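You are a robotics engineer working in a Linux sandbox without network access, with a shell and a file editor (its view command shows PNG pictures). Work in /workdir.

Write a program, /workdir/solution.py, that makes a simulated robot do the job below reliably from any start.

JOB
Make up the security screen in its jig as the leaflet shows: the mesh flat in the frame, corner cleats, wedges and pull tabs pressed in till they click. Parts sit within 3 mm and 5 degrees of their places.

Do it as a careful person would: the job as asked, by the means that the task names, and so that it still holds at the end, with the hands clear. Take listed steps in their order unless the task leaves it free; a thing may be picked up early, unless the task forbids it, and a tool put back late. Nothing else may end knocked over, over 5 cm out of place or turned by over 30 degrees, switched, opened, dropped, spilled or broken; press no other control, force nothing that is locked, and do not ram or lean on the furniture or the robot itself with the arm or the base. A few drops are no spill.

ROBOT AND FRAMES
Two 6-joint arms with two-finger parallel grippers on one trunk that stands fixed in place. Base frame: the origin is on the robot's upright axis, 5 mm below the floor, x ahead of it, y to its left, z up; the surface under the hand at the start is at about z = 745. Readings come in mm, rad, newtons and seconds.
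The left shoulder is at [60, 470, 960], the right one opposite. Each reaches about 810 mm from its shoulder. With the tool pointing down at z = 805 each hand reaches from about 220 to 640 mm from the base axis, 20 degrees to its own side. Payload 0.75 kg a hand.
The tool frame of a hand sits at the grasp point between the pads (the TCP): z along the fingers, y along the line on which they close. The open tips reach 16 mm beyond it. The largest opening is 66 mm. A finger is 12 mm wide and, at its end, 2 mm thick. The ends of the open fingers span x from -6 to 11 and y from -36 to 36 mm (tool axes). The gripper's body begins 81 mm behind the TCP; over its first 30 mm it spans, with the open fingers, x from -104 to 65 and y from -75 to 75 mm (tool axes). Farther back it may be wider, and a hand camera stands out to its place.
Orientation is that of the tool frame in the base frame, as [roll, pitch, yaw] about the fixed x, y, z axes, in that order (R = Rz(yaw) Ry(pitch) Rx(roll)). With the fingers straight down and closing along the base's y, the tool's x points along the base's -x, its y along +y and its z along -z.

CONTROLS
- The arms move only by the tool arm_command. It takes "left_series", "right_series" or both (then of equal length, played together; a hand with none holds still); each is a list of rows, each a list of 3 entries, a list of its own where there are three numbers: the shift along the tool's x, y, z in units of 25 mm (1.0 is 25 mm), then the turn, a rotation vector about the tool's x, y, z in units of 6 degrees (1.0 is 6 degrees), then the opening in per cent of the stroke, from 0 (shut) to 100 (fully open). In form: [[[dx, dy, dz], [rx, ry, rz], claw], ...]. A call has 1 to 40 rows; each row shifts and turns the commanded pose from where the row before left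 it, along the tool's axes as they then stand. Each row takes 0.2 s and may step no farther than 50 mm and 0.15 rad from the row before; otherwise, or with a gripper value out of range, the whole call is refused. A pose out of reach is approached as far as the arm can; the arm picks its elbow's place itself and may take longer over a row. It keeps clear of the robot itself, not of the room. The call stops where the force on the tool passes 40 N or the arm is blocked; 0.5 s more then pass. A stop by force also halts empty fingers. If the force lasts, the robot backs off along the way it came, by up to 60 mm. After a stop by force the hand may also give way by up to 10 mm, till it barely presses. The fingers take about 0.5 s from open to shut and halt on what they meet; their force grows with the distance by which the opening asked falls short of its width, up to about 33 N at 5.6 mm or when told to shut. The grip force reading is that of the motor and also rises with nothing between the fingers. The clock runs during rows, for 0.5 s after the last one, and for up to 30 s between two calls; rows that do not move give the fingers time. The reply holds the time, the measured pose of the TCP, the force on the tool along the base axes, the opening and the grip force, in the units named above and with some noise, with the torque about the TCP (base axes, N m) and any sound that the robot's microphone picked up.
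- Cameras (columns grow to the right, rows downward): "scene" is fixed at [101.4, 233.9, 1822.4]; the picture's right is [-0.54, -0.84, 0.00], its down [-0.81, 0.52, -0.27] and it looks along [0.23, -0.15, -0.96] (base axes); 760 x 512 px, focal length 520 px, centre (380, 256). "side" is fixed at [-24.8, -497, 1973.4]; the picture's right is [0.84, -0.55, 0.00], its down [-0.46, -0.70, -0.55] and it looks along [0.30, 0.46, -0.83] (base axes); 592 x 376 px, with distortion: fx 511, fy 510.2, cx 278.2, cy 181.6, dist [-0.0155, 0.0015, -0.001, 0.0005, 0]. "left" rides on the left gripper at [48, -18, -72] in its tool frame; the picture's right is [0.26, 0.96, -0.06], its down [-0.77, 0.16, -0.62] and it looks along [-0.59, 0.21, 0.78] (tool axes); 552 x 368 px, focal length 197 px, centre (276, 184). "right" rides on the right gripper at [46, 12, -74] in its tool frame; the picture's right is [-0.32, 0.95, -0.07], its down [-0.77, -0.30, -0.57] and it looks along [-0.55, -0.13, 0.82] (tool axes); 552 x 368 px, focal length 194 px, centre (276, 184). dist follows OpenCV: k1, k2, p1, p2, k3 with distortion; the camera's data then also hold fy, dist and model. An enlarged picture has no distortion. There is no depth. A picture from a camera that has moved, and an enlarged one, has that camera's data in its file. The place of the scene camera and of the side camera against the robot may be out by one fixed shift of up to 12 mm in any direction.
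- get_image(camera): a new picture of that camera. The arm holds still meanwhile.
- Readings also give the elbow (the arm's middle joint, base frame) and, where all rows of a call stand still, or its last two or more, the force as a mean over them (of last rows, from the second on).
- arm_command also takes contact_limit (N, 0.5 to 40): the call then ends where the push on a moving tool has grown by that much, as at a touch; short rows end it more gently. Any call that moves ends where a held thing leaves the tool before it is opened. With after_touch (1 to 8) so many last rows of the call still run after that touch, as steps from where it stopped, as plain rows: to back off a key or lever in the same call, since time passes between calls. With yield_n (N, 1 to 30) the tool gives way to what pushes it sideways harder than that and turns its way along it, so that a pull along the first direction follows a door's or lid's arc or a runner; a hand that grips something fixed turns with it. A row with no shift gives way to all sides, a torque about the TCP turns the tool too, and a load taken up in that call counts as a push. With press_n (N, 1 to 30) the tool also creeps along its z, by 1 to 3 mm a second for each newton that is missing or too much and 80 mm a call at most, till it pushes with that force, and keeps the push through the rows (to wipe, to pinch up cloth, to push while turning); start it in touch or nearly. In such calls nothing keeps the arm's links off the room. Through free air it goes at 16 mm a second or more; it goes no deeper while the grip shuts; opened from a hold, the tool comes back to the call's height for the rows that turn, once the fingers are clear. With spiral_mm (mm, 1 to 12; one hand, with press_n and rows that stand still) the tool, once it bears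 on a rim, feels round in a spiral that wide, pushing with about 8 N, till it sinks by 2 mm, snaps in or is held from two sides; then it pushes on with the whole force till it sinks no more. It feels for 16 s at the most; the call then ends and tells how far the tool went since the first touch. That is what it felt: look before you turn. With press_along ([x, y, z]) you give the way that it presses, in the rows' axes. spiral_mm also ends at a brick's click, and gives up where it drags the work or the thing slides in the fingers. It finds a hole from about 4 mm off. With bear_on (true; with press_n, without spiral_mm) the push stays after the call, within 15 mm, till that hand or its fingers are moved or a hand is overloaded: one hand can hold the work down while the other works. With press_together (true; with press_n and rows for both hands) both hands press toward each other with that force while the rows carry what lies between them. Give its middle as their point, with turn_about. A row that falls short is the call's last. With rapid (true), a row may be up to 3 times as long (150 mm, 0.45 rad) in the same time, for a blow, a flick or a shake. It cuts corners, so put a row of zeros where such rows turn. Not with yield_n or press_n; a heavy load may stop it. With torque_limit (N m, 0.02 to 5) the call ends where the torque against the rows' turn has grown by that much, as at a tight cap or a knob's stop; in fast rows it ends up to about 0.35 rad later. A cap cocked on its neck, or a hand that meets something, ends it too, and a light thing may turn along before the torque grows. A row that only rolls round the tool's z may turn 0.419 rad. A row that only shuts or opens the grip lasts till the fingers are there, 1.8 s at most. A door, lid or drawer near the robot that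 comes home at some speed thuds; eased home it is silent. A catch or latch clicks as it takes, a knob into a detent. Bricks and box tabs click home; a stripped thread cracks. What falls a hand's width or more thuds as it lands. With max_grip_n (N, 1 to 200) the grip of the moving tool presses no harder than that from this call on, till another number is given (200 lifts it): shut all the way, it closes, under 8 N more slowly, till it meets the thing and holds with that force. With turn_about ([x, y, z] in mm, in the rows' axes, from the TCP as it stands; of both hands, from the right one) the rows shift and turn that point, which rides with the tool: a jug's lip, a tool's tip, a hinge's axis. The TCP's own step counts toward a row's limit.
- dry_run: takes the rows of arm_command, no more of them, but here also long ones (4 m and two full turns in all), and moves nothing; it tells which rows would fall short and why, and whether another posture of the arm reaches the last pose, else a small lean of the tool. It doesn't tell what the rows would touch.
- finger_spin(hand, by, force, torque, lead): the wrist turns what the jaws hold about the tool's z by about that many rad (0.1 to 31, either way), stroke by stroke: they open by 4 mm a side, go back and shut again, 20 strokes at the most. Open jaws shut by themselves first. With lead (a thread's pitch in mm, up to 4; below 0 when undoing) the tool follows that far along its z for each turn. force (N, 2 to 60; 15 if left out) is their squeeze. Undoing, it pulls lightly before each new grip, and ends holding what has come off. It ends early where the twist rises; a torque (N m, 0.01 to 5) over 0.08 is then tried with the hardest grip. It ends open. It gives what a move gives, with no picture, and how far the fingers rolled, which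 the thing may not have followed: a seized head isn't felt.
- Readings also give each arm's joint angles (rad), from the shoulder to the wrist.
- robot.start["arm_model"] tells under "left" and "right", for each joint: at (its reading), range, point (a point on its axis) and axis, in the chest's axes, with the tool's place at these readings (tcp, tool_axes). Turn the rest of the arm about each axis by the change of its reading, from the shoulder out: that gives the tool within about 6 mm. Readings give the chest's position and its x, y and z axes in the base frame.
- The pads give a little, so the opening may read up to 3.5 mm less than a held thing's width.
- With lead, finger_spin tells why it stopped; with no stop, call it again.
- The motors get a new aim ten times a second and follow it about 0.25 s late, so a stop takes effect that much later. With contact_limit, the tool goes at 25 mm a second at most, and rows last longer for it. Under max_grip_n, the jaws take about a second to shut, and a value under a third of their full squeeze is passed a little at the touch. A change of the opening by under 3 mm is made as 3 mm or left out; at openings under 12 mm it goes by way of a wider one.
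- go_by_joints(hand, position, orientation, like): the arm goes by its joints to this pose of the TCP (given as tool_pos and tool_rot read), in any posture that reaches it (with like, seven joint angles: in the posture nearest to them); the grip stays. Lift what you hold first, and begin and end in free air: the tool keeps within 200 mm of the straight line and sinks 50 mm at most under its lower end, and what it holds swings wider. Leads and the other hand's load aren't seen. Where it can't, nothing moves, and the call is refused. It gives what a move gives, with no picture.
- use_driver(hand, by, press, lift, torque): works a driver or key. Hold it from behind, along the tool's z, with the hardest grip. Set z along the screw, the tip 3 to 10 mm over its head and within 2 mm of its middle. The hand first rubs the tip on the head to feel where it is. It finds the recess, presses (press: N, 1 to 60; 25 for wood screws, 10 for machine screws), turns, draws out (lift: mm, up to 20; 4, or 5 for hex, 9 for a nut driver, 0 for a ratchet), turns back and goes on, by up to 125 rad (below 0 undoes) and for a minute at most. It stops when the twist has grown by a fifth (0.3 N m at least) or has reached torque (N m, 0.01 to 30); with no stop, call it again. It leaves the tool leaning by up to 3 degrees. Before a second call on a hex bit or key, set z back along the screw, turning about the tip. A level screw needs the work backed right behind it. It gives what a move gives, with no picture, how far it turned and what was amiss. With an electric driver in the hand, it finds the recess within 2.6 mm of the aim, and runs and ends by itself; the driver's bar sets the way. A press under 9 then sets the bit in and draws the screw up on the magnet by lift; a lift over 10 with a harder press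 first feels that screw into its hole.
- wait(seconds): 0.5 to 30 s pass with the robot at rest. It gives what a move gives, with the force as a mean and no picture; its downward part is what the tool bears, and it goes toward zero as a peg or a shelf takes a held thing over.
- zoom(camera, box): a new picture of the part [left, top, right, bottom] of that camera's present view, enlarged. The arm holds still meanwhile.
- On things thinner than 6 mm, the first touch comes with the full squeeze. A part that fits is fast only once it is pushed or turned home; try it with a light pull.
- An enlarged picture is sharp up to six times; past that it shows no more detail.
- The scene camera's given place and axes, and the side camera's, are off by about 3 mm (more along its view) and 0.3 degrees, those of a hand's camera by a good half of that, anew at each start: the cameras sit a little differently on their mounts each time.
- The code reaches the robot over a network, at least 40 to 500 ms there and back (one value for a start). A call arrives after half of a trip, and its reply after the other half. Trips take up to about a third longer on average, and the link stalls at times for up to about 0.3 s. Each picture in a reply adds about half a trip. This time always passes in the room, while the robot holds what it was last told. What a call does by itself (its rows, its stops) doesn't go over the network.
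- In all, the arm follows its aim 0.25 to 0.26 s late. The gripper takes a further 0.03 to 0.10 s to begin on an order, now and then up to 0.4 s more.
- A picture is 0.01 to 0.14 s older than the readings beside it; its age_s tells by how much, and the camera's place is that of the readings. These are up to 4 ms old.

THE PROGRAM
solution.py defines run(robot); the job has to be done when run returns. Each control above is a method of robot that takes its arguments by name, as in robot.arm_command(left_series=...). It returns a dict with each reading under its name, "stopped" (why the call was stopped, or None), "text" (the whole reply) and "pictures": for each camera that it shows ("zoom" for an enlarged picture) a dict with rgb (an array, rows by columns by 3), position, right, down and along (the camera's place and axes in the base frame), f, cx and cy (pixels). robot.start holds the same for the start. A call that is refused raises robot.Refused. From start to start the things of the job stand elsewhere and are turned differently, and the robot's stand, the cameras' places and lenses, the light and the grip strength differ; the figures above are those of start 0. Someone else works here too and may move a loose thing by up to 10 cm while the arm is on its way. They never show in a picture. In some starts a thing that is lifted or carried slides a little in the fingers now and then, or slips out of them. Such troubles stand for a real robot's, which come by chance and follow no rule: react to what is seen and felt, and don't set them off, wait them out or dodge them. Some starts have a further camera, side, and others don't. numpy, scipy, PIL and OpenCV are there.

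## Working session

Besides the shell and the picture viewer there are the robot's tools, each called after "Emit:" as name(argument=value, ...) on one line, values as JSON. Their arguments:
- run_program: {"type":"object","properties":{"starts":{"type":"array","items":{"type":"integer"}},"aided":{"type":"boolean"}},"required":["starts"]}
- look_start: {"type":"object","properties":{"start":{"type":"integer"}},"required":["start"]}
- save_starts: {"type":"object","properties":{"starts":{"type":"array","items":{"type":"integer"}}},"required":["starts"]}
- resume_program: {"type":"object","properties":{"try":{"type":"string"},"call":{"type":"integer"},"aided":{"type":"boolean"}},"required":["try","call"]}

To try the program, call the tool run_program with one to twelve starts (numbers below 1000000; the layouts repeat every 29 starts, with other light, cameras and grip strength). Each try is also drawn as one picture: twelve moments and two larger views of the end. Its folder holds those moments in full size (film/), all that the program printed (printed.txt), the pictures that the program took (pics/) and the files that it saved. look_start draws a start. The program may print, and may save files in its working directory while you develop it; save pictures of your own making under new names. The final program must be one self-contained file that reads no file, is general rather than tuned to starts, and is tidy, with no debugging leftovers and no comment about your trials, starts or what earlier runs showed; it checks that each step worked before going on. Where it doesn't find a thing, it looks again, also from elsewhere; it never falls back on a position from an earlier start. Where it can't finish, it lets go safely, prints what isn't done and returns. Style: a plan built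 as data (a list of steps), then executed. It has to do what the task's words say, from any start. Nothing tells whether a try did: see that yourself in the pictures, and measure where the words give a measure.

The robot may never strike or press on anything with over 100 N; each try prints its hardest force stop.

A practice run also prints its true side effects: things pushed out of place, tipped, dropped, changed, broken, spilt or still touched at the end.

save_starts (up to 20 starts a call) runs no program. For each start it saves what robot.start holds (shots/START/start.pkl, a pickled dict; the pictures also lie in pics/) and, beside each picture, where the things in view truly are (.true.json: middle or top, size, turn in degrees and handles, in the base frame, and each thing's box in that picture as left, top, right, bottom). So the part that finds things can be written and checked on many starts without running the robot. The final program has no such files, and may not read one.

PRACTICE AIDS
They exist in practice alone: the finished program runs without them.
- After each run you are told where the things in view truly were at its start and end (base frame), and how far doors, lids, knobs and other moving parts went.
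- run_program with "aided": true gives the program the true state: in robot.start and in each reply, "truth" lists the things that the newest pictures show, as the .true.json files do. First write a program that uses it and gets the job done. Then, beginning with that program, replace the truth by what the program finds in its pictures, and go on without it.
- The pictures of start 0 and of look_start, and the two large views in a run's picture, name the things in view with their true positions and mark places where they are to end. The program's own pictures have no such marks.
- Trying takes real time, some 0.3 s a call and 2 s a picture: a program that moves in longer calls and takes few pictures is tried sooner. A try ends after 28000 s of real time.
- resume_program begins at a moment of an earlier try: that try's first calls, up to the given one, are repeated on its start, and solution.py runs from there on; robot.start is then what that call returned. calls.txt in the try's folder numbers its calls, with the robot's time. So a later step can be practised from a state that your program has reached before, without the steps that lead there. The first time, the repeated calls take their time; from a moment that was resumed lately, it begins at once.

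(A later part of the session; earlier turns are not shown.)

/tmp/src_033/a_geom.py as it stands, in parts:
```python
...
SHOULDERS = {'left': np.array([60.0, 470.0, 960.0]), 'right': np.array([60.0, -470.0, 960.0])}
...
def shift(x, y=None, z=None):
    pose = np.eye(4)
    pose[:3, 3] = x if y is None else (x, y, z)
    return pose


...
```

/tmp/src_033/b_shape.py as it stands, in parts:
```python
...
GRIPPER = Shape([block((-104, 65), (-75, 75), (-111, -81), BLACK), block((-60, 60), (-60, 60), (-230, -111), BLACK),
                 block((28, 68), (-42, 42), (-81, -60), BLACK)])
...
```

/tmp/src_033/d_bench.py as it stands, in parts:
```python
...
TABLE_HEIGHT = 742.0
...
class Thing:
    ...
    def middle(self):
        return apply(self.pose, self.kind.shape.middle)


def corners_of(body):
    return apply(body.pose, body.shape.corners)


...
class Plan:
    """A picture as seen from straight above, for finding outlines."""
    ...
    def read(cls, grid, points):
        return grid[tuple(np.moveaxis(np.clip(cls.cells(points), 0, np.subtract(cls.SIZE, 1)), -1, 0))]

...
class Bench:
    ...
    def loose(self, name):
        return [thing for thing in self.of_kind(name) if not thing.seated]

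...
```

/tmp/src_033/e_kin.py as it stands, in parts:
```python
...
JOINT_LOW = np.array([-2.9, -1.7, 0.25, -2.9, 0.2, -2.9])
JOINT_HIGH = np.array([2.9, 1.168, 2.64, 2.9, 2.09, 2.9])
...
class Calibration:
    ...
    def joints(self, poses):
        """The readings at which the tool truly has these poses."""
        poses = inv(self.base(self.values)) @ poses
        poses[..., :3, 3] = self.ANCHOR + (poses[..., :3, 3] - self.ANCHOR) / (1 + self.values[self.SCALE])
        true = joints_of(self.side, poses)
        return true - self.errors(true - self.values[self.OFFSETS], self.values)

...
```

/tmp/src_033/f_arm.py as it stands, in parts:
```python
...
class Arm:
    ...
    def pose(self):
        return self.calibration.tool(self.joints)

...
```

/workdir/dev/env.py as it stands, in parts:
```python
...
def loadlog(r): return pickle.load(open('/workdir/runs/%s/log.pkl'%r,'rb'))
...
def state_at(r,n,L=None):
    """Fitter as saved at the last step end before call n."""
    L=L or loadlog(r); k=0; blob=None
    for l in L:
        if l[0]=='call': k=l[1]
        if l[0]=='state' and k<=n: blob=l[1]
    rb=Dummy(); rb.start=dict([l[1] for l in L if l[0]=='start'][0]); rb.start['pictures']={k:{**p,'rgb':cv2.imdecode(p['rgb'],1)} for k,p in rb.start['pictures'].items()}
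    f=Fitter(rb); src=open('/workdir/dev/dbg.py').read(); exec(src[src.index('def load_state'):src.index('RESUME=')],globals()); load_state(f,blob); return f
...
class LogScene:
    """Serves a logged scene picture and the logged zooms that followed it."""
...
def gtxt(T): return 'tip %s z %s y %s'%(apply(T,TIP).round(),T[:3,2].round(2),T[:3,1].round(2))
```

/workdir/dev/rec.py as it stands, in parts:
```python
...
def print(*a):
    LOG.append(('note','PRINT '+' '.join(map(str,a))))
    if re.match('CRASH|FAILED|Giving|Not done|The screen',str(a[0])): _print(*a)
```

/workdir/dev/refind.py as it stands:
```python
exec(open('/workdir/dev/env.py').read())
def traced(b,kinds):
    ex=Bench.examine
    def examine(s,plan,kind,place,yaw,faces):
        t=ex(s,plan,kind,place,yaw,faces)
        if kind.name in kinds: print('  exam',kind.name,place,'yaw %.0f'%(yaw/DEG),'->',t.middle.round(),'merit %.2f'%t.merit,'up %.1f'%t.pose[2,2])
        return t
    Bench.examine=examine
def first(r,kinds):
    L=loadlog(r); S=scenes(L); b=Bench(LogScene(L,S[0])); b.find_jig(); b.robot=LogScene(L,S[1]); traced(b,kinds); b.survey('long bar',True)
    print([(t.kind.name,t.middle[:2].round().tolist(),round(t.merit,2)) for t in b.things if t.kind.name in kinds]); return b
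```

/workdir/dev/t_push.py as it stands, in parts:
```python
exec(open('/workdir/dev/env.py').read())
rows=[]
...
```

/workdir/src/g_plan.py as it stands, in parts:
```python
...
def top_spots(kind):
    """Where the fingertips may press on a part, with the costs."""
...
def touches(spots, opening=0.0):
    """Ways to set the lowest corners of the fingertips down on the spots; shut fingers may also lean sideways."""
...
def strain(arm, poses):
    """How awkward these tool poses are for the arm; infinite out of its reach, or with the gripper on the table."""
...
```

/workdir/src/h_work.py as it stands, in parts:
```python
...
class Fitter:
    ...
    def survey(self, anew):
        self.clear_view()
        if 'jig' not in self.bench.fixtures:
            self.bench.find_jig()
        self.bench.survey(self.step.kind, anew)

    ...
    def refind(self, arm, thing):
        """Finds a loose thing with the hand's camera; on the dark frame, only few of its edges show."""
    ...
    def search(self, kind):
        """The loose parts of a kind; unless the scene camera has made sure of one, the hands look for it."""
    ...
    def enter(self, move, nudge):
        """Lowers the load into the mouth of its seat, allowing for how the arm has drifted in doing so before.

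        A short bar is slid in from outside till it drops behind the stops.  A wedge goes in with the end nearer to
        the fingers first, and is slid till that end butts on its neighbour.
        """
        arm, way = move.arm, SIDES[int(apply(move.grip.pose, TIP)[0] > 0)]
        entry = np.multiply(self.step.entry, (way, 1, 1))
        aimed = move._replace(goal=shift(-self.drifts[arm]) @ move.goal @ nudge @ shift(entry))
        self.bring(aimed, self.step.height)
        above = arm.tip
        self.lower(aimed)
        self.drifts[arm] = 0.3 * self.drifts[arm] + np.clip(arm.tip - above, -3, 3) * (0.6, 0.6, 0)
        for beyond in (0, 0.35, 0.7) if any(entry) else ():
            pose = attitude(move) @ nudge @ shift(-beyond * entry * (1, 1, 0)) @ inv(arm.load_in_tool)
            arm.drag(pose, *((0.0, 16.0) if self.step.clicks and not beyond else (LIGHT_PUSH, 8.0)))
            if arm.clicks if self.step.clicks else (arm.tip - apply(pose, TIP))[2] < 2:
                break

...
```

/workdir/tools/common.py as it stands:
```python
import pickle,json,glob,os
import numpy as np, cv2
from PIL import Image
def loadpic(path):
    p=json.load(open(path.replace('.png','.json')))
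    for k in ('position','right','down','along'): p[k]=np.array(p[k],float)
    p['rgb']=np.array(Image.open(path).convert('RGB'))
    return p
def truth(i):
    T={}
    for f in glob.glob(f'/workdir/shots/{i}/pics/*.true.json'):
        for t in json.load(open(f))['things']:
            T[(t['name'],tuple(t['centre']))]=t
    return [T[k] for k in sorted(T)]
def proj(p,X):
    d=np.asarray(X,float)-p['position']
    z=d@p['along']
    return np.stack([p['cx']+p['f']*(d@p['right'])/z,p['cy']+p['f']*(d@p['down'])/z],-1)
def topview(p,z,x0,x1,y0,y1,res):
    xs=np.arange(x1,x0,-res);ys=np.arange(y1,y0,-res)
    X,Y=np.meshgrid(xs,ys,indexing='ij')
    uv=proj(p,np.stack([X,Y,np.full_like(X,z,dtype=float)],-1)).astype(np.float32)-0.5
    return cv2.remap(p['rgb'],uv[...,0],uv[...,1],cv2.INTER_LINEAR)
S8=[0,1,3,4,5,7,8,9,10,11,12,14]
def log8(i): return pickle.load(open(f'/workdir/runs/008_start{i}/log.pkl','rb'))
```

```bash
cd /workdir && cat > /tmp/t.py <<'E'
exec(open('/workdir/dev/env.py').read())
f=state_at('034_start251',250); b=f.bench; t=b.loose('short bar')[0]; t.pose=shift(np.r_[(786,265)-t.middle[:2],0])@t.pose
a=f.arms[0]; print(t.pose[:3,1], corners_of(t.body)[np.argmin(np.linalg.norm((corners_of(t.body)-SHOULDERS['left'])[:,:2],axis=1))])
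G=touches(top_spots(t.kind)); P=t.pose@np.array([g.pose for g in G]); J=a.calibration.joints(P)
room=np.minimum(J-JOINT_LOW,JOINT_HIGH-J); low=(P[:,2,:3]@GRIPPER.corners.T).min(-1)+P[:,2,3]-TABLE_HEIGHT
for k in np.argsort(-np.where(low>0,room[:,1:3].min(1),-9))[:6]: print(gtxt(G[k].pose),J[k],low[k].round(1),strain(a,P[k]))
for r in sorted(glob.glob('/workdir/runs/034*')):
    L=loadlog(r.split('/')[-1]); step=0
    for l in L:
        if l[0]=='note' and l[1].startswith('STEP'): step=int(l[1].split()[1])
        m=l[0]=='note' and step<4 and re.search(r'review.*tilt (\d+) vs (\d+)',l[1])
        if m and (int(m[1])>2 or int(m[2])>2): print(r[-8:],step,re.sub(' +',' ',l[1]))
E
python3 /tmp/t.py
```

```text
[1.   0.07 0.  ] [763.08 348.48 755.07]
tip [-59.   3.  13.] z [ 0.2   0.74 -0.64] y [-0.17 -0.62 -0.77] [-0.2   1.13  0.92  0.07  0.23 -1.61] 17.0 4.7732385318784125
tip [-59.   3.  13.] z [ 0.2   0.74 -0.64] y [0.17 0.62 0.77] [-0.21  1.13  0.91  0.11  0.23  1.48] 17.0 4.636342666937495
tip [-59.   7.  17.] z [ 0.13  0.75 -0.64] y [-0.98  0.17  0.  ] [-0.23  1.14  0.86  0.38  0.29 -0.42] 15.5 3.429215476598887
tip [-59.   3.  13.] z [ 0.38  0.66 -0.64] y [0.32 0.56 0.77] [-0.14  1.15  0.86 -0.72  0.37  2.5 ] 16.9 inf
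tip [-59.   7.  17.] z [ 0.12  0.71 -0.69] y [ 0.98 -0.17 -0.  ] [-0.23  1.16  0.81  0.27  0.39  2.84] 5.7 inf
tip [-59.   3.  13.] z [ 0.    0.77 -0.64] y [-0.   -0.64 -0.77] [-0.28  1.16  0.85  0.78  0.4  -2.51] 17.0 inf
start221 2  review True [ 0.1 -0.3 2. -3.6 0.3 -0. ] TRUE d[7 4 1] tilt 0 vs 4
start222 0  review True [ 1.3 5.3 2.5 12.8 -0.1 -0. ] TRUE d[-4 1 6] tilt 13 vs 13
start222 0  review True [-0. 3.6 2.9 11.5 0.2 -0.3] TRUE d[-3 1 4] tilt 12 vs 11
start222 0  review True [-0. 5.6 3.4 12. 0.4 -0.4] TRUE d[-3 1 5] tilt 13 vs 12
start227 0  review True [ -1.5 -1.3 2.8 -10.6 0.4 -0.3] TRUE d[ 5 -7 0] tilt 11 vs 11
start227 3  review True [ 1.6 1.4 7.2 5.7 -2.9 1.2] TRUE d[31 -7 3] tilt 6 vs 6
start227 3  review True [-2.9 -0.8 6.3 6.8 -3.6 -0.1] TRUE d[39 -7 3] tilt 6 vs 8
start227 3  review True [-1.4 -1.5 7.1 5.4 -4.5 -1.2] TRUE d[35 -8 3] tilt 6 vs 7
start251 0  review True [ 1. -1.8 2.5 -12.3 -0.5 0.2] TRUE d[7 5 5] tilt 11 vs 12
start251 2  review True [ 1.7 -0.8 2.8 -4.2 0.9 0.4] TRUE d[7 1 1] tilt 0 vs 4
start251 2  review True [ 1.2 -0.4 3.4 -7.1 0.4 0.8] TRUE d[7 1 1] tilt 0 vs 7
_start28 2  review True [-0.6 -0.6 2.5 -2.8 -0.4 -0.4] TRUE d[ -3 2 -10] tilt 0 vs 3
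```

```bash
cd /workdir && cat > /tmp/t.py <<'E'
exec(open('/workdir/dev/refind.py').read())
L=loadlog('034_start27'); f=state_at('034_start27',447,L); b=f.bench; b.robot=LogScene(L,448); traced(b,['cleat']); b.survey('cleat',True)
print([ (x,int(Plan.read(b.beyond_table,np.array([x,240.])))) for x in range(205,250,5)], b.latest.view.pose[:3,3])
print([(t.kind.name,t.middle[:2].round().tolist()) for t in b.things if not t.seated])
E
python3 /tmp/t.py; cat dev/t_survey2.py
```

```text
  exam cleat [ 447.5 -140. ] yaw 0 -> [ 439. -135.  779.] merit -0.31 up 1.0
  exam cleat [ 447.5 -140. ] yaw 0 -> [ 439. -135.  779.] merit -0.31 up 1.0
  exam cleat [ 432.5 -175. ] yaw 229 -> [ 424. -167.  783.] merit -6.47 up 1.0
  exam cleat [ 432.5 -175. ] yaw 229 -> [ 430. -169.  769.] merit -4.05 up -1.0
  exam cleat [ 420.  -147.5] yaw 106 -> [ 406. -138.  780.] merit -5.12 up 1.0
  exam cleat [ 420.  -147.5] yaw 106 -> [ 419. -136.  801.] merit -2.43 up 0.2
  exam cleat [ 482.5 -160. ] yaw 35 -> [ 483. -149.  764.] merit -3.65 up 1.0
  exam cleat [ 482.5 -160. ] yaw 35 -> [ 483. -149.  764.] merit -3.65 up 1.0
  exam cleat [ 435.  -152.5] yaw 329 -> [ 428. -134.  778.] merit -6.94 up 1.0
  exam cleat [ 435.  -152.5] yaw 329 -> [ 424. -138.  799.] merit -5.83 up -0.0
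  exam cleat [ 447.5 -172.5] yaw 265 -> [ 440. -151.  781.] merit -3.96 up 1.0
  exam cleat [ 462.5 -175. ] yaw 229 -> [ 455. -169.  776.] merit -6.11 up 1.0
  exam cleat [ 447.5 -122.5] yaw 253 -> [ 440. -136.  774.] merit 0.11 up 1.0
  exam cleat [ 407.5 -135. ] yaw 135 -> [ 404. -130.  783.] merit -6.57 up 1.0
  exam cleat [ 415. -115.] yaw 335 -> [ 411. -119.  769.] merit -3.46 up 1.0
  exam cleat [ 427.5 -130. ] yaw 306 -> [ 422. -124.  776.] merit -7.34 up 1.0
  exam cleat [ 392.5 -435. ] yaw 129 -> [ 389. -430.  766.] merit -2.46 up 1.0
[(205, 1), (210, 1), (215, 1), (220, 1), (225, 1), (230, 0), (235, 0), (240, 0), (245, 0)] [ 133.5   63.2 2150.6]
[('mesh', [657.0, -351.0]), ('long wedge', [475.0, -395.0]), ('long wedge', [433.0, -393.0]), ('short wedge', [462.0, -229.0]), ('short wedge', [348.0, -389.0]), ('tab', [644.0, -214.0]), ('tab', [313.0, -101.0]), ('board', [407.0, -392.0])]
exec(open('/workdir/dev/env.py').read())
NAME={'board':'wedge board','mesh':'steel mesh sheet','long bar':'long frame bar','short bar':'short frame bar','long wedge':'long mesh wedge','short wedge':'short mesh wedge','cleat':'corner cleat','tab':'pull tab'}
for a in sys.argv[1:]:
    L=loadlog(a.replace('s','_start')); S=scenes(L); r=LogScene(L,S[0]); b=Bench(r); b.find_jig(); r=b.robot=LogScene(L,S[1]); b.survey('long bar',True); out=''; E=[]
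    for th in b.things:
        T=[t for t in r.truth if t['name']==NAME[th.kind.name]]; t=min(T,key=lambda t:np.linalg.norm(th.middle-t['centre'])) if T else dict(centre=th.middle,tilt=0); E.append((th,t,th.middle-t['centre']))
    m=np.median([e[2] for e in E],0)
    for th,t,e in E:
        bad=np.linalg.norm((e-m)[:2])>9 or abs(np.degrees(np.arccos(th.pose[2,2]))-t['tilt'])>8
        if th.merit<1.25 or bad or th.unclear: out+=' %s%s%d%s'%(''.join(w[0] for w in th.kind.name.split()),'?'*bool(th.unclear),100*th.merit,'BAD%s%d/%d'%((e-m).round(),np.degrees(np.arccos(th.pose[2,2])),t['tilt']) if bad else '')
    g=min(gap(Body(b.kinds[s.kind].shape,shift(8*Z)@b.jig@shift((b.scale-1)*s.place[:3,3])@s.place),[t.body for t in b.of_kind('mesh')]) for s in PLAN[:4])
    print(a,'n',len(b.things),'zooms %d/%d'%(r.hit,r.n),'meshgap %.0f'%g,out,flush=True)
```

```bash
cd /workdir && wc -l src/*.py && cat src/h_work.py
```

```text
    97 src/a_geom.py
   215 src/b_shape.py
   326 src/c_match.py
   411 src/d_bench.py
   120 src/e_kin.py
   232 src/f_arm.py
   413 src/g_plan.py
   573 src/h_work.py
  2387 total
# ---------------------------------------------------------------- the work

PADS = np.array([(x, y, 15.0) for x in (-25, 30) for y in (-15, 15)])
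MOST_ROUNDS, MOST_KNOCKS, MOST_SEARCHES = 28, 5, 4
LIGHT_PUSH, FIRM_PUSH = 6.0, 30.0
ON_A_STOP = [shift(0, 3.5 * side, STOP_HEIGHT / 2) @ turn(11 * side * DEG * X, BAR_WIDTH / 2 * Y) for side in SIDES]
NUDGES = [shift((k > 1) * 1.2 * turn(k * 137.5 * DEG * Z)[:3, 0]) for k in range(10)]


def nearest_alike(thing, seat):
    return min(alike(thing.kind, seat), key=lambda pose: stride(pose, thing.pose))


def misfit(thing, seat):
    """How far the thing's corners are from their places at most: sideways, and in height."""
    gaps = apart(thing.pose, nearest_alike(thing, seat), thing.kind.shape.corners)
    return gaps[:2].max(), gaps[2]


def leaning(pose):
    """Whether a part leans too much to one side in this pose to go in by itself."""
    return abs(pose[2, 1]) > np.sin(9 * DEG)


def best_face(sights, thing):
    """The pose of a wedge on the table: the one it has, unless it fits the picture much better on another face."""
    shape, yaw, trials = thing.kind.shape, heading(thing.pose), []
    poses = [lying(shape, face, *thing.middle[:2], yaw, TABLE_HEIGHT) for face in rolled(0, 49, -49, 90, -90, 180)]
    own = max(poses, key=lambda pose: pose[2, :3] @ thing.pose[2, :3])
    for pose in poses:
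        found = match(sights, [Body(shape, pose)], thing.middle, doubt_of((3, 4, 2), (2, 1, 1), turn(yaw * Z)))
        head_start = (pose is own) * (9 if own is poses[0] else 28)
        trials.append((found.score + 150 * found.share + head_start, thing.pose if pose is own else found.motion @ pose))
    return max(trials, key=lambda trial: trial[0])[1]


class Fitter:
    """Carries out the steps of the plan with whichever arm suits."""

    def __init__(self, robot):
        self.bench, self.arms = Bench(robot), [Arm(robot, side) for side in SHOULDERS]
        self.parked, self.calibrated = set(), set()
        self.step = self.move = self.nudges = None
        self.shunned, self.drifts, self.searched = [], {}, False
        self.margins = itertools.cycle((0, 7, -7))  # Jagged edges can look like wires, but not at every enlargement.

    # ---- getting about

    def park(self, arm):
        way = np.sign(SHOULDERS[arm.side][1])
        pose = shift(190, way * 660, 1030) @ turn(way * 0.9 * Z) @ DOWN
        for _ in range(3 * (arm not in self.parked)):
            arm.stand_off()
            arm.anchor()
            arm.follow(*route(arm, pose, self.bench.bodies(arm.load)))
            if stride(arm.pose, pose) < 120:
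                break
        self.parked.add(arm)

    def clear_view(self):
        for arm in self.arms:
            self.park(arm)

    def travel(self, arm, pose):
        for other in self.arms:
            if other is not arm:
                self.park(other)
        arm.adrift |= arm in self.parked  # A stop of the other arm resets this one's command as well.
        self.parked.discard(arm)
        arm.stand_off()
        arm.arrive(pose, route(arm, pose, self.bench.bodies(arm.load)))

    def nearest_arm(self, point):
        return min(self.arms, key=lambda arm: np.linalg.norm(point - SHOULDERS[arm.side]) + 60 * (arm in self.parked))

    # ---- looking

    def survey(self, anew):
        self.clear_view()
        if 'jig' not in self.bench.fixtures:
            self.bench.find_jig()
        self.bench.survey(self.step.kind, anew)

    def surroundings(self, arm, *but):
        if arm.load:
            arm.load.pose = arm.pose @ arm.load_in_tool
        return [arm.fingers, *self.bench.bodies(*but)]

    def look(self, arm):
        """A picture from the hand, placed by the jig and the parts that are known to sit in it."""
        view, bench = arm.picture(), self.bench
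        if np.linalg.norm((arm.pose - bench.jig)[:2, 3]) < 240:
            seated = [thing for thing in bench.things if thing.seated and thing.kind.name != 'mesh']
            landmarks = [bench.fixtures['jig'], *(thing.body for thing in seated)]
            others = [body for body in self.surroundings(arm, *seated) if body is not landmarks[0]]
            arm.calibration.learn(view, arm.camera, arm.pose[:3, 3], landmarks, others, least=0.4)
        return view

    def calibrate(self, arm):
        """Looks at the jig in several postures of the wrist."""
        if arm in self.calibrated:
            return
        x, y = self.bench.jig[:2, 3] - SHOULDERS[arm.side][:2]
        toward = shift(*SHOULDERS[arm.side][:2], self.bench.jig[2, 3]) @ turn(np.arctan2(y, x) * Z)
        near = min(np.hypot(x, y) - 60, 540)
        arm.opening = Arm.STROKE
        postures = ((-60, 0, 110, 20, 0, 0), (0, 50, 85, 25, 15, 60), (-20, -50, 80, 5, -15, -60),
                    (20, 0, 75, 30, -15, 10), (0, 0, 75, 0, 10, 120))
        for out, aside, up, lean, roll, spin in postures:
            self.travel(arm, toward @ shift(near + out, aside, up) @ turn(DEG * np.array([roll, -lean, 0]))
                        @ turn(spin * DEG * Z) @ DOWN)
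            arm.learn_fingers(self.look(arm))
        self.calibrated.add(arm)

    def refind(self, arm, thing):
        """Finds a loose thing with the hand's camera; on the dark frame, only few of its edges show."""
        view = self.bench.prepared(self.look(arm), thing.kind, thing.middle)
        least = (0.18 if self.bench.on_jig(thing.middle) else 0.35) * 0.75 ** self.bench.times_lost(thing)
        others, before = self.surroundings(arm, thing), thing.pose
        seek = functools.partial(arm.calibration.learn, view, arm.camera, thing.middle, [thing.body], others)
        widely = thing.doubt + doubt_of((4, 4, 5), (6, 3, 3), turn(heading(thing.pose) * Z))
        found = seek(thing.doubt, least) or seek(widely, least + 0.12)
        if not found or np.linalg.norm(apply(found.motion, thing.middle) - thing.middle) > 22:
            raise Lost(thing, 'is not where it was')
        thing.pose, thing.merit = found.motion @ thing.pose, max(thing.merit, 2 * found.share)
        if 'wedge' in thing.kind.name and corners_of(thing.body)[:, 2].min() < TABLE_HEIGHT + 4:
            thing.pose = best_face([(view, others)], thing)
        if np.linalg.norm(rotvec(thing.pose @ inv(before))) > 20 * DEG:
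            raise Trouble(f'the {thing.kind.name} lies otherwise than it seemed to')

    def inspect(self, arm, thing):
        """Goes to look at a thing from above."""
        self.calibrate(arm)
        arm.opening = Arm.STROKE
        self.travel(arm, viewpoint(arm, thing.middle, 60))
        self.refind(arm, thing)

    def search(self, kind):
        """The loose parts of a kind; unless the scene camera has made sure of one, the hands look for it."""
        bench = self.bench
        enough, self.searched = 0 if self.searched else SURE, True
        spots = [thing.middle for thing in bench.loose(kind.name) + bench.lost[-1:] + bench.of_kind('board')]
        spots += [bench.jig[:3, 3]] + [(x, y) for y in (500, 300, 100, -100, -300, -480) for x in (330, 540)]
        for x, y, *_ in spots:
            if any(thing.merit >= enough for thing in bench.loose(kind.name)):
                break
            point = np.array([x, y, TABLE_HEIGHT])
            arm = self.nearest_arm(point)
            if hand_fits(viewpoint(arm, point, 140), 0, bench.bodies()):
                self.calibrate(arm)
                arm.opening = 0
                self.travel(arm, viewpoint(arm, point, 140))
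                bench.find(Plan(self.look(arm), bench.beyond_table), kind.name)
        if not bench.loose(kind.name):
            bench.vain_searches[kind.name] += 1
            raise Trouble(f'no {kind.name} is to be found')
        return bench.loose(kind.name)

    def hard_to_see(self, thing):
        """Against the frame's many lines, the ends of a wedge can't be made out."""
        return 'wedge' in thing.kind.name and self.bench.on_jig(thing.middle)

    def watch_load(self, arm, play=1.0, roll=0.4):
        """Finds where the load sits in the fingers: about where it did, or slid some way along the pads."""
        view, thing = self.look(arm), arm.load
        sights, plain = [(view, self.surroundings(arm, thing))], not self.hard_to_see(thing)
        slide = play if plain else 0.1
        little = doubt_of((0.3 * slide, 0.1 * play, 0.3 * slide), (roll, 0.5 * slide, 0.15 * play), arm.pose)
        guesses = [(thing.pose, little, 7)] + plain * [(thing.pose, little + doubt_of((4, 0, 3), (1, 8, 0), arm.pose), 0)]
        thing.pose = best_guess(sights, thing.kind.shape, apply(arm.pose, TIP - 4 * Z), guesses)[0]
        arm.load_in_tool = inv(arm.pose) @ thing.pose

    def show_load(self, move):
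        """Looks at the load against the bare table."""
        arm = move.arm
        self.travel(arm, shift(40 * Z) @ put_aside(self.bench, move).goal @ inv(arm.load_in_tool))
        self.watch_load(arm, 4.0, 3.0)

    def review(self, arm, thing, seat):
        """Takes a part to be in its seat, unless the picture speaks against that; tells whether the part shows."""
        seat = nearest_alike(thing, seat)
        others = [thing.pose] + [seat @ pose for pose in ON_A_STOP if 'bar' in thing.kind.name]
        guesses = [(seat, doubt_of(0.7, (0.5, 0.2, 0.2), seat), 11)]
        guesses += [(pose, doubt_of(2.0, (2.5, 1.5, 1.5), seat), 0) for pose in others]
        sights = [(self.look(arm), self.surroundings(arm, thing))]
        pose, share = best_guess(sights, thing.kind.shape, thing.middle, guesses)
        thing.pose = pose if share > 0.35 else guesses[0][0]
        return share > 0.35

    def watch_sheet(self, thing):
        self.clear_view()
        pose = self.bench.mesh_on_frame(next(self.margins))
        if pose is None:
            raise Lost(thing, 'is not to be seen on the frame')
        thing.pose = pose

    # ---- handling

    def pick(self, move):
        _, arm, thing, grip, *_ = move
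        self.calibrate(arm)
        arm.opening, up = grip.opening, along_pads(thing.pose @ grip.pose)
        scoop = 4 * (Z - up[2] * up)  # Of a rolled hand, the lower finger is to touch first.
        self.travel(arm, shift((grip.depth + 28) * up) @ thing.pose @ grip.pose)
        for _ in range(2):
            self.refind(arm, thing)
            arm.check_reach(thing.pose @ grip.pose, 3.0)
            arm.settle(shift((grip.depth + 5) * up + scoop) @ thing.pose @ grip.pose, PADS, (1.2, 1.2, 2.0))
        arm.sink((arm.tip - scoop - apply(thing.pose @ grip.pose, TIP))[2] + grip.dig, up)
        arm.grip(0)
        if not -3.5 < arm.width - grip.width < 2:
            self.shunned.append(grip.pose)
            raise Lost(thing, 'was missed by the fingers')
        offset = twist_between(inv(grip.pose), inv(arm.pose) @ thing.pose, TIP) * (1, 0, 1, 1, 1, 0)
        arm.lift(thing, twisted(inv(grip.pose), offset, TIP), arm.width)
        # Once lifted, a part turns flat to the pads, except for a wedge that they hold across its corners.
        side = max(np.vstack([arm.load_in_tool[:3, :3].T * way for way in SIDES]), key=lambda axis: axis[1])
        wedged = 'wedge' in thing.kind.name and arm.width > grip.width - 0.35
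        if side[1] > 0.9 and (not wedged or self.bench.in_board(thing.kind, thing.pose)):
            arm.load_in_tool, side, wedged = turn(np.cross(side, Y), TIP - 3 * Z) @ arm.load_in_tool, Y, False
        self.watch_load(arm, 4.0, 1 + 20 * abs(side[2]))
        if wedged and move.manner == 'seat' and len(self.shunned) < 4:
            raise Trouble(f'the {thing.kind.name} sits askew in the fingers')

    def bring(self, move, height, slack=1.0):
        """Holds the load at this height exactly above its goal."""
        _, arm, thing, *_ = move
        self.travel(arm, shift((height + 18) * Z) @ attitude(move) @ inv(arm.load_in_tool))
        self.watch_load(arm)
        for attempt in range(8):
            place, tolerance = shift(height * Z) @ attitude(move), slack * 1.12 ** attempt * np.array([0.5, 0.5, 1.4])
            arm.settle(place @ inv(arm.load_in_tool), apply(arm.load_in_tool, thing.kind.shape.corners), tolerance)
            self.watch_load(arm)
            if (apart(thing.pose, place, thing.kind.shape.corners) < 1.5 * tolerance).all():
                return
        raise Trouble(f'the {thing.kind.name} does not come to rest above its place')

    def lower(self, move, beyond=0.0):
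        """Lowers the load till it is at its goal beside one of the fingertips."""
        arm = move.arm
        tips = TIP + np.outer(SIDES, arm.width / 2 * Y)
        arm.sink((apply(arm.pose, tips) - apply(move.goal @ inv(arm.load_in_tool), tips))[:, 2].min() + beyond)

    def enter(self, move, nudge):
        """Lowers the load into the mouth of its seat, allowing for how the arm has drifted in doing so before.

        A short bar is slid in from outside till it drops behind the stops.  A wedge goes in with the end nearer to
        the fingers first, and is slid till that end butts on its neighbour.
        """
        arm, way = move.arm, SIDES[int(apply(move.grip.pose, TIP)[0] > 0)]
        entry = np.multiply(self.step.entry, (way, 1, 1))
        aimed = move._replace(goal=shift(-self.drifts[arm]) @ move.goal @ nudge @ shift(entry))
        self.bring(aimed, self.step.height)
        above = arm.tip
        self.lower(aimed)
        self.drifts[arm] = 0.3 * self.drifts[arm] + np.clip(arm.tip - above, -3, 3) * (0.6, 0.6, 0)
        for beyond in (0, 0.35, 0.7) if any(entry) else ():
            pose = attitude(move) @ nudge @ shift(-beyond * entry * (1, 1, 0)) @ inv(arm.load_in_tool)
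            arm.drag(pose, *((0.0, 16.0) if self.step.clicks and not beyond else (LIGHT_PUSH, 8.0)))
            if arm.clicks if self.step.clicks else (arm.tip - apply(pose, TIP))[2] < 2:
                break

    def push_in(self, move, aim):
        """Presses the load into its seat, firmly only if it has entered; tells whether it is about as low as the aim."""
        _, arm, thing, grip, *_ = move
        for force in (LIGHT_PUSH, FIRM_PUSH):
            arm.press(force)
            thing.clicked = self.step.clicks and arm.clicks > 0
            if thing.clicked:
                return True
            self.watch_load(arm, 2.0, 2.0)
            rises = (apply(thing.pose, thing.kind.shape.corners) - apply(aim, thing.kind.shape.corners))[:, 2]
            height = min(max(rises.mean(), rises.max() - 3.5), (arm.tip - apply(aim @ grip.pose, TIP))[2] + 4.5)
            if height > 6.6 or not self.step.clicks or leaning(aim) and 'wedge' in thing.kind.name:
                break
        return height < 4.5

    def stand_up(self, move):
        """Draws a leaning bar up to the stops at its low edge; tips a leaning wedge upright with the lower finger."""
        _, arm, thing, _, goal, _ = move
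        lean = thing.pose[:3, 2] * (1, 1, 0)
        if 'bar' in thing.kind.name:
            arm.drag(shift(4 * unit(lean)) @ arm.pose, LIGHT_PUSH, 6.0)
        if 'wedge' in thing.kind.name:
            arm.load, thing.pose = None, shift(4 * Z) @ goal
            arm.grip(arm.width + 3.5)
            arm.glide(-3 * unit(lean) - 9 * lean, 3.0)

    def set_down(self, move):
        _, arm, thing, _, goal, _ = move
        shape = thing.kind.shape
        self.bring(move, 6.0, 3.0)
        self.lower(move, 0.8)
        arm.release()
        face = min(thing.kind.faces, key=lambda face: np.linalg.norm((face - goal)[2, :3]))
        floor = corners_of(Body(shape, goal))[:, 2].min()
        thing.pose = lying(shape, face, *thing.middle[:2], heading(thing.pose), floor)
        thing.doubt = doubt_of((2.5, 2.5, 0.7), (2, 1, 3), turn(heading(thing.pose) * Z))

    def touch(self, arm, thing, grip):
        """Sets the fingertips down at the thing; gives how much higher than planned they come to rest."""
        self.calibrate(arm)
        arm.opening, pose = grip.opening, thing.pose @ grip.pose
        self.travel(arm, shift((grip.depth + 25) * Z) @ pose)
        self.look(arm)
        arm.settle(shift((grip.depth + 8) * Z) @ pose, PADS, (1.2, 1.2, 2.0))
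        arm.sink((arm.tip - apply(pose, TIP))[2] + grip.dig)
        return (arm.tip - apply(pose, TIP))[2]

    def look_anew_for(self, thing):
        self.bench.things.remove(thing)
        self.survey(anew=False)

    # ---- the manners of a move

    def relay(self, move):
        self.pick(move)
        self.set_down(move)

    def tumble(self, move):
        """Sets a wedge down on an edge and tips it over onto its next face."""
        _, arm, thing, _, goal, _ = move
        self.pick(move)
        self.bring(move, 6.0, 3.0)
        self.lower(move, 0.8)
        arm.load, way = None, np.cross(Z, goal[:3, 0])
        arm.drag(shift(4 * way) @ arm.pose, 1.5 * LIGHT_PUSH)
        arm.grip(arm.width + 3.5)
        arm.glide(18 * way, 3.0)
        arm.release()
        self.look_anew_for(thing)

    def rescue(self, move):
        """Takes a part as it happens to lie, and lays it where it is plain to see."""
        _, arm, thing, grip, goal, _ = move
        seen = copy.copy(thing)
        if not self.bench.on_jig(thing.middle):
            with contextlib.suppress(Trouble):
                self.inspect(arm, seen)
        thing.pose = shift(seen.middle - thing.middle) @ thing.pose
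        self.touch(arm, thing, grip)
        arm.grip(0)
        if arm.width < 4:
            raise Lost(thing, 'was missed by the fingers')
        arm.lift(thing, inv(arm.pose) @ thing.pose, 7.0)
        self.travel(arm, shift(22 * Z) @ goal @ grip.pose)
        self.lower(move)
        arm.grip(grip.opening)
        arm.release()
        self.look_anew_for(thing)

    def haul(self, move):
        _, arm, thing, grip, goal, _ = move
        self.touch(arm, thing, grip)
        start = arm.pose
        arm.drag(goal @ inv(thing.pose) @ start, LIGHT_PUSH)
        twist = twist_between(start, arm.pose, apply(start, TIP)) * (1, 1, 0, 0, 0, 1)
        thing.pose, way = twisted(thing.pose, twist, apply(start, TIP)), np.linalg.norm(twist[:3])
        thing.doubt = doubt_of((1.5 + way / 8, 1.5 + way / 8, 0.7), (1, 1, 1 + way / 12))
        arm.rise()

    def seat(self, move):
        _, arm, thing, _, goal, _ = move
        self.pick(move)
        arm.clicks = 0
        for nudge in itertools.islice(self.nudges, 5):
            if self.hard_to_see(thing):
                self.show_load(move)
            aim = attitude(move)
            self.enter(move, nudge)
            if self.push_in(move, aim):
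                break
            arm.glide(15 * Z)
        else:
            raise Trouble(f'the {thing.kind.name} does not go in')
        if leaning(aim) and not thing.clicked:
            self.stand_up(move)
        arm.release()
        thing.doubt = doubt_of(1.5, (2, 1.5, 1.5), thing.pose)
        if not (thing.clicked or self.review(arm, thing, goal) or self.step.clicks):
            raise Lost(thing, 'is not where it was put')

    def spread(self, move):
        """Takes the mesh by its faces and lays it on the frame, far edge first."""
        _, arm, thing, grip, goal, _ = move
        self.inspect(arm, thing)
        thing.doubt, arm.opening = doubt_of(1.0, 0.7), grip.opening
        outside, under, *tilting = sheet_path(thing.body, grip, False)
        self.travel(arm, outside)
        arm.settle(outside, PADS, (2.0, 2.0, 2.0))
        self.look(arm)
        arm.glide((under - arm.pose)[:3, 3])
        in_tool = inv(grip.pose) @ shift((apply(under, TIP) - arm.tip) * (1, 1, 0) @ thing.pose[:3, :3])
        arm.grip(GAPES[0])
        arm.sweep(tilting, GAPES[1:])
        arm.grip(0)
        arm.lift(thing, in_tool, grip.width)
        self.look(arm)
        outside, *tilting = sheet_path(Body(thing.kind.shape, goal), grip._replace(pose=inv(arm.load_in_tool)), True)
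        self.travel(arm, shift(25 * Z) @ tilting[-1])
        self.look(arm)
        arm.settle(shift(15 * Z) @ tilting[-1], apply(arm.load_in_tool, thing.kind.shape.corners), (1.5, 1.5, 3.0))
        arm.glide((tilting[-1] - arm.pose)[2, 3] * Z)
        arm.load = None
        arm.grip(GAPES[-1])
        arm.sweep(tilting[-2::-1], GAPES[-2::-1])
        self.look(arm)
        arm.glide((outside - tilting[0])[:3, 3])
        arm.glide(30 * Z, 9.0)
        thing.pose, thing.doubt = shift(1.3 * Z) @ goal, doubt_of((5, 5, 1), (1, 1, 3))

    # ---- finishing a part that has been put in

    def press_home(self, thing, seat):
        """Presses on the part where it stands highest, and slides a bar too, till it sits; tells whether it does."""
        spots = top_spots(thing.kind)
        for attempt in range(4):
            aside, high = misfit(thing, seat)
            heard = any(arm.clicks for arm in self.arms)
            if thing.clicked or aside < 2.5 and high < 2.5 and (heard or not self.step.clicks):
                return True
            if attempt == 3 or aside > (4 if self.step.clicks else 14) or high > 5.5 + thing.kind.shape.radius / 30:
                break
            weighted = [(*spot, cost - apply(thing.pose, spot)[2] / 2) for *spot, cost in spots]
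            hold = next(holds(self.arms, [thing.pose], touches(weighted), self.bench.bodies(thing)), None)
            if not hold:
                break
            self.touch(hold.arm, thing, hold.grip)
            pressed = apply(hold.grip.pose, TIP)
            if not self.step.clicks:
                way = apply(nearest_alike(thing, seat) - thing.pose, pressed * (1, 1, 0)) * (1, 1, 0)
                hold.arm.drag(shift(way + 1.5 * unit(way)) @ hold.arm.pose, LIGHT_PUSH)
            thing.clicked = hold.arm.press(FIRM_PUSH + 3 * attempt if self.step.clicks else 2 * LIGHT_PUSH)
            felt = (hold.arm.tip - apply(seat, pressed))[2] > -4
            hold.arm.rise()
            spots = [(*spot, cost + 3 * (np.linalg.norm(spot - pressed) < 10)) for *spot, cost in spots]
            if not (thing.clicked or self.review(hold.arm, thing, seat) or felt):
                raise Lost(thing, 'is not where it was put')
        return False

    def ease_in(self, thing, seat):
        """Slides the mesh on the frame till it drops into its recess; tells whether it has."""
        if not self.bench.on_jig(thing.middle):
            return False
        fits, aside, ahead = 0, np.inf, 1
        for _ in range(8):
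            # A mesh that is caught on the rim by a hair seems to fit, too; a further push takes it in.
            # One that stays a single wire out however it is pushed has had its wires miscounted.
            self.watch_sheet(thing)
            goal = nearest_alike(thing, seat)
            before, aside = aside, misfit(thing, goal)[0]
            fits = fits + 1 if aside < 1.4 else (fits + 0.35) * (aside < 1.4 + WIRE_PITCH)
            if fits >= 2:
                return True
            way = np.clip((inv(thing.pose) @ goal)[:3, 3], -0.5, 0.5) * (2, 2, 0)
            ahead = -2 if ahead > 0 and aside > max(before - 1, 3) else 1  # A leading edge that catches is relieved.
            spots = [(*spot, cost - ahead * (spot @ way) / 60) for *spot, cost in top_spots(thing.kind)]
            hold = next(holds(self.arms, [thing.pose], touches(spots, 45), self.bench.bodies(thing)), None)
            if not hold:
                break
            twist = twist_between(thing.pose, goal @ shift(1.5 * way)) * (1, 1, 0, 0, 0, 1)
            self.haul(Move(0, hold.arm, thing, hold.grip, twisted(thing.pose, twist), 'haul'))
        raise Trouble('the mesh does not drop into its recess')

    # ---- the steps

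    def advance(self):
        """Does the next thing that the step needs; tells whether the step is done."""
        bench, step = self.bench, self.step
        seat = bench.jig @ shift((bench.scale - 1) * step.place[:3, 3]) @ step.place
        things = self.search(bench.kinds[step.kind])
        things = [thing for thing in things if bench.on_jig(thing.middle)] or things
        things = [thing for thing in things if thing.merit >= SURE] or things
        for thing in things:
            if step.finish(self, thing, seat):
                thing.pose, thing.seated = nearest_alike(thing, seat), True
                return True
        self.move = step.choose(bench, self.arms, things, seat, self.shunned)
        if not self.move:
            self.inspect(self.nearest_arm(things[0].middle), things[0])
            raise Trouble(f'no hand can take the {step.kind} as it lies')
        if self.move.manner == 'haul':
            self.inspect(self.move.arm, self.move.thing)
        getattr(self, self.move.manner)(self.move)
        return False

    def free_hands(self):
        """Lays down what the hands hold, and lifts them clear."""
        for arm in set(self.arms) - self.parked:
            with contextlib.suppress(Trouble):
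                if arm.load:
                    arm.glide(20 * Z)
                    self.set_down(put_aside(self.bench, self.move))
            if arm.load:
                corners = corners_of(Body(arm.load.kind.shape, arm.pose @ arm.load_in_tool))
                arm.sink(max((corners[:, 2] - self.bench.floor_under(corners, arm.load)).min(), 1))
                self.bench.lose(arm.load)
            arm.release()

    def carry_out(self, step):
        """Works at the step till it has been checked as done; after trouble, it begins again with a new look."""
        self.step, self.move, self.shunned, self.nudges = step, None, [], itertools.cycle(NUDGES)
        self.drifts, self.searched, troubled = dict.fromkeys(self.arms, np.zeros(3)), False, False
        for arm in self.arms:
            arm.clicks = arm.knocks = 0
        for rounds in range(MOST_ROUNDS):
            try:
                if troubled:
                    self.free_hands()
                if troubled or not rounds:
                    self.survey(anew=not rounds)
                troubled = False
                if self.advance():
                    return
            except Trouble as trouble:
                print(f'{step.title}: {trouble}')
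                troubled = True
                if isinstance(trouble, Lost):
                    self.bench.lose(trouble.thing)
                if self.move:
                    self.shunned.append(self.move.grip.pose)
            if sum(arm.knocks for arm in self.arms) >= MOST_KNOCKS:
                raise Trouble('the arms keep meeting something')
            if self.bench.vain_searches[step.kind] >= MOST_SEARCHES:
                break
        raise Trouble('it has not worked after many attempts')


# ---------------------------------------------------------------- the plan

# place: in the jig's frame; entry: the offset from it at which the part is lowered, from this height, to be slid home.
Step = namedtuple('Step', 'title kind place clicks choose finish height entry',
                  defaults=(False, part_move, Fitter.press_home, 13.0, (0, 0, 0)))
NEAR, RIGHT, FAR, LEFT = range(4)


def frame_side(side, inward=0.0, up=0.0, along=0.0):
    """A pose on one side of the frame, in the jig's frame."""
    half, reach = (FRAME_LONG, FRAME_SHORT)[::SIDES[side % 2]]
    return turn(side * np.pi / 2 * Z) @ shift(along * half, inward - reach, up)


PLAN = [
    Step('far long bar', 'long bar', frame_side(FAR)),
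    Step('near long bar', 'long bar', frame_side(NEAR)),
    Step('left short bar', 'short bar', frame_side(LEFT), entry=(0, -4, 6)),
    Step('right short bar', 'short bar', frame_side(RIGHT), entry=(0, -4, 6)),
    Step('far left cleat', 'cleat', frame_side(LEFT, 0, 6.2, -1), clicks=True),
    Step('far right cleat', 'cleat', frame_side(FAR, 0, 6.2, -1), clicks=True),
    Step('near right cleat', 'cleat', frame_side(RIGHT, 0, 6.2, -1), clicks=True),
    Step('near left cleat', 'cleat', frame_side(NEAR, 0, 6.2, -1), clicks=True),
    Step('mesh', 'mesh', shift(BAR_LEDGE * Z), choose=sheet_move, finish=Fitter.ease_in),
    Step('far long wedge', 'long wedge', frame_side(FAR, 24.1, 7), clicks=True, entry=(4.5, 0, 4)),
    Step('near long wedge', 'long wedge', frame_side(NEAR, 24.1, 7), clicks=True, entry=(4.5, 0, 4)),
    Step('right short wedge', 'short wedge', frame_side(RIGHT, 24.1, 7), clicks=True, entry=(4.5, 0, 4)),
    Step('left short wedge', 'short wedge', frame_side(LEFT, 24.1, 7), clicks=True, entry=(4.5, 0, 4)),
    Step('left pull tab', 'tab', frame_side(LEFT, 8.6, 6.2), clicks=True, height=20.0),
    Step('right pull tab', 'tab', frame_side(RIGHT, 8.6, 6.2), clicks=True, height=20.0),
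]


def run(robot):
    fitter, done = Fitter(robot), 0
    try:
        for step in PLAN:
            fitter.carry_out(step)
            done += 1
    except (Trouble, robot.Refused) as trouble:
        print(f'Giving up: {trouble}.')
    with contextlib.suppress(Trouble, robot.Refused):
        fitter.free_hands()
        fitter.clear_view()
    print('Not done: ' + ', '.join(step.title for step in PLAN[done:]) if PLAN[done:] else 'The screen is made up.')
```

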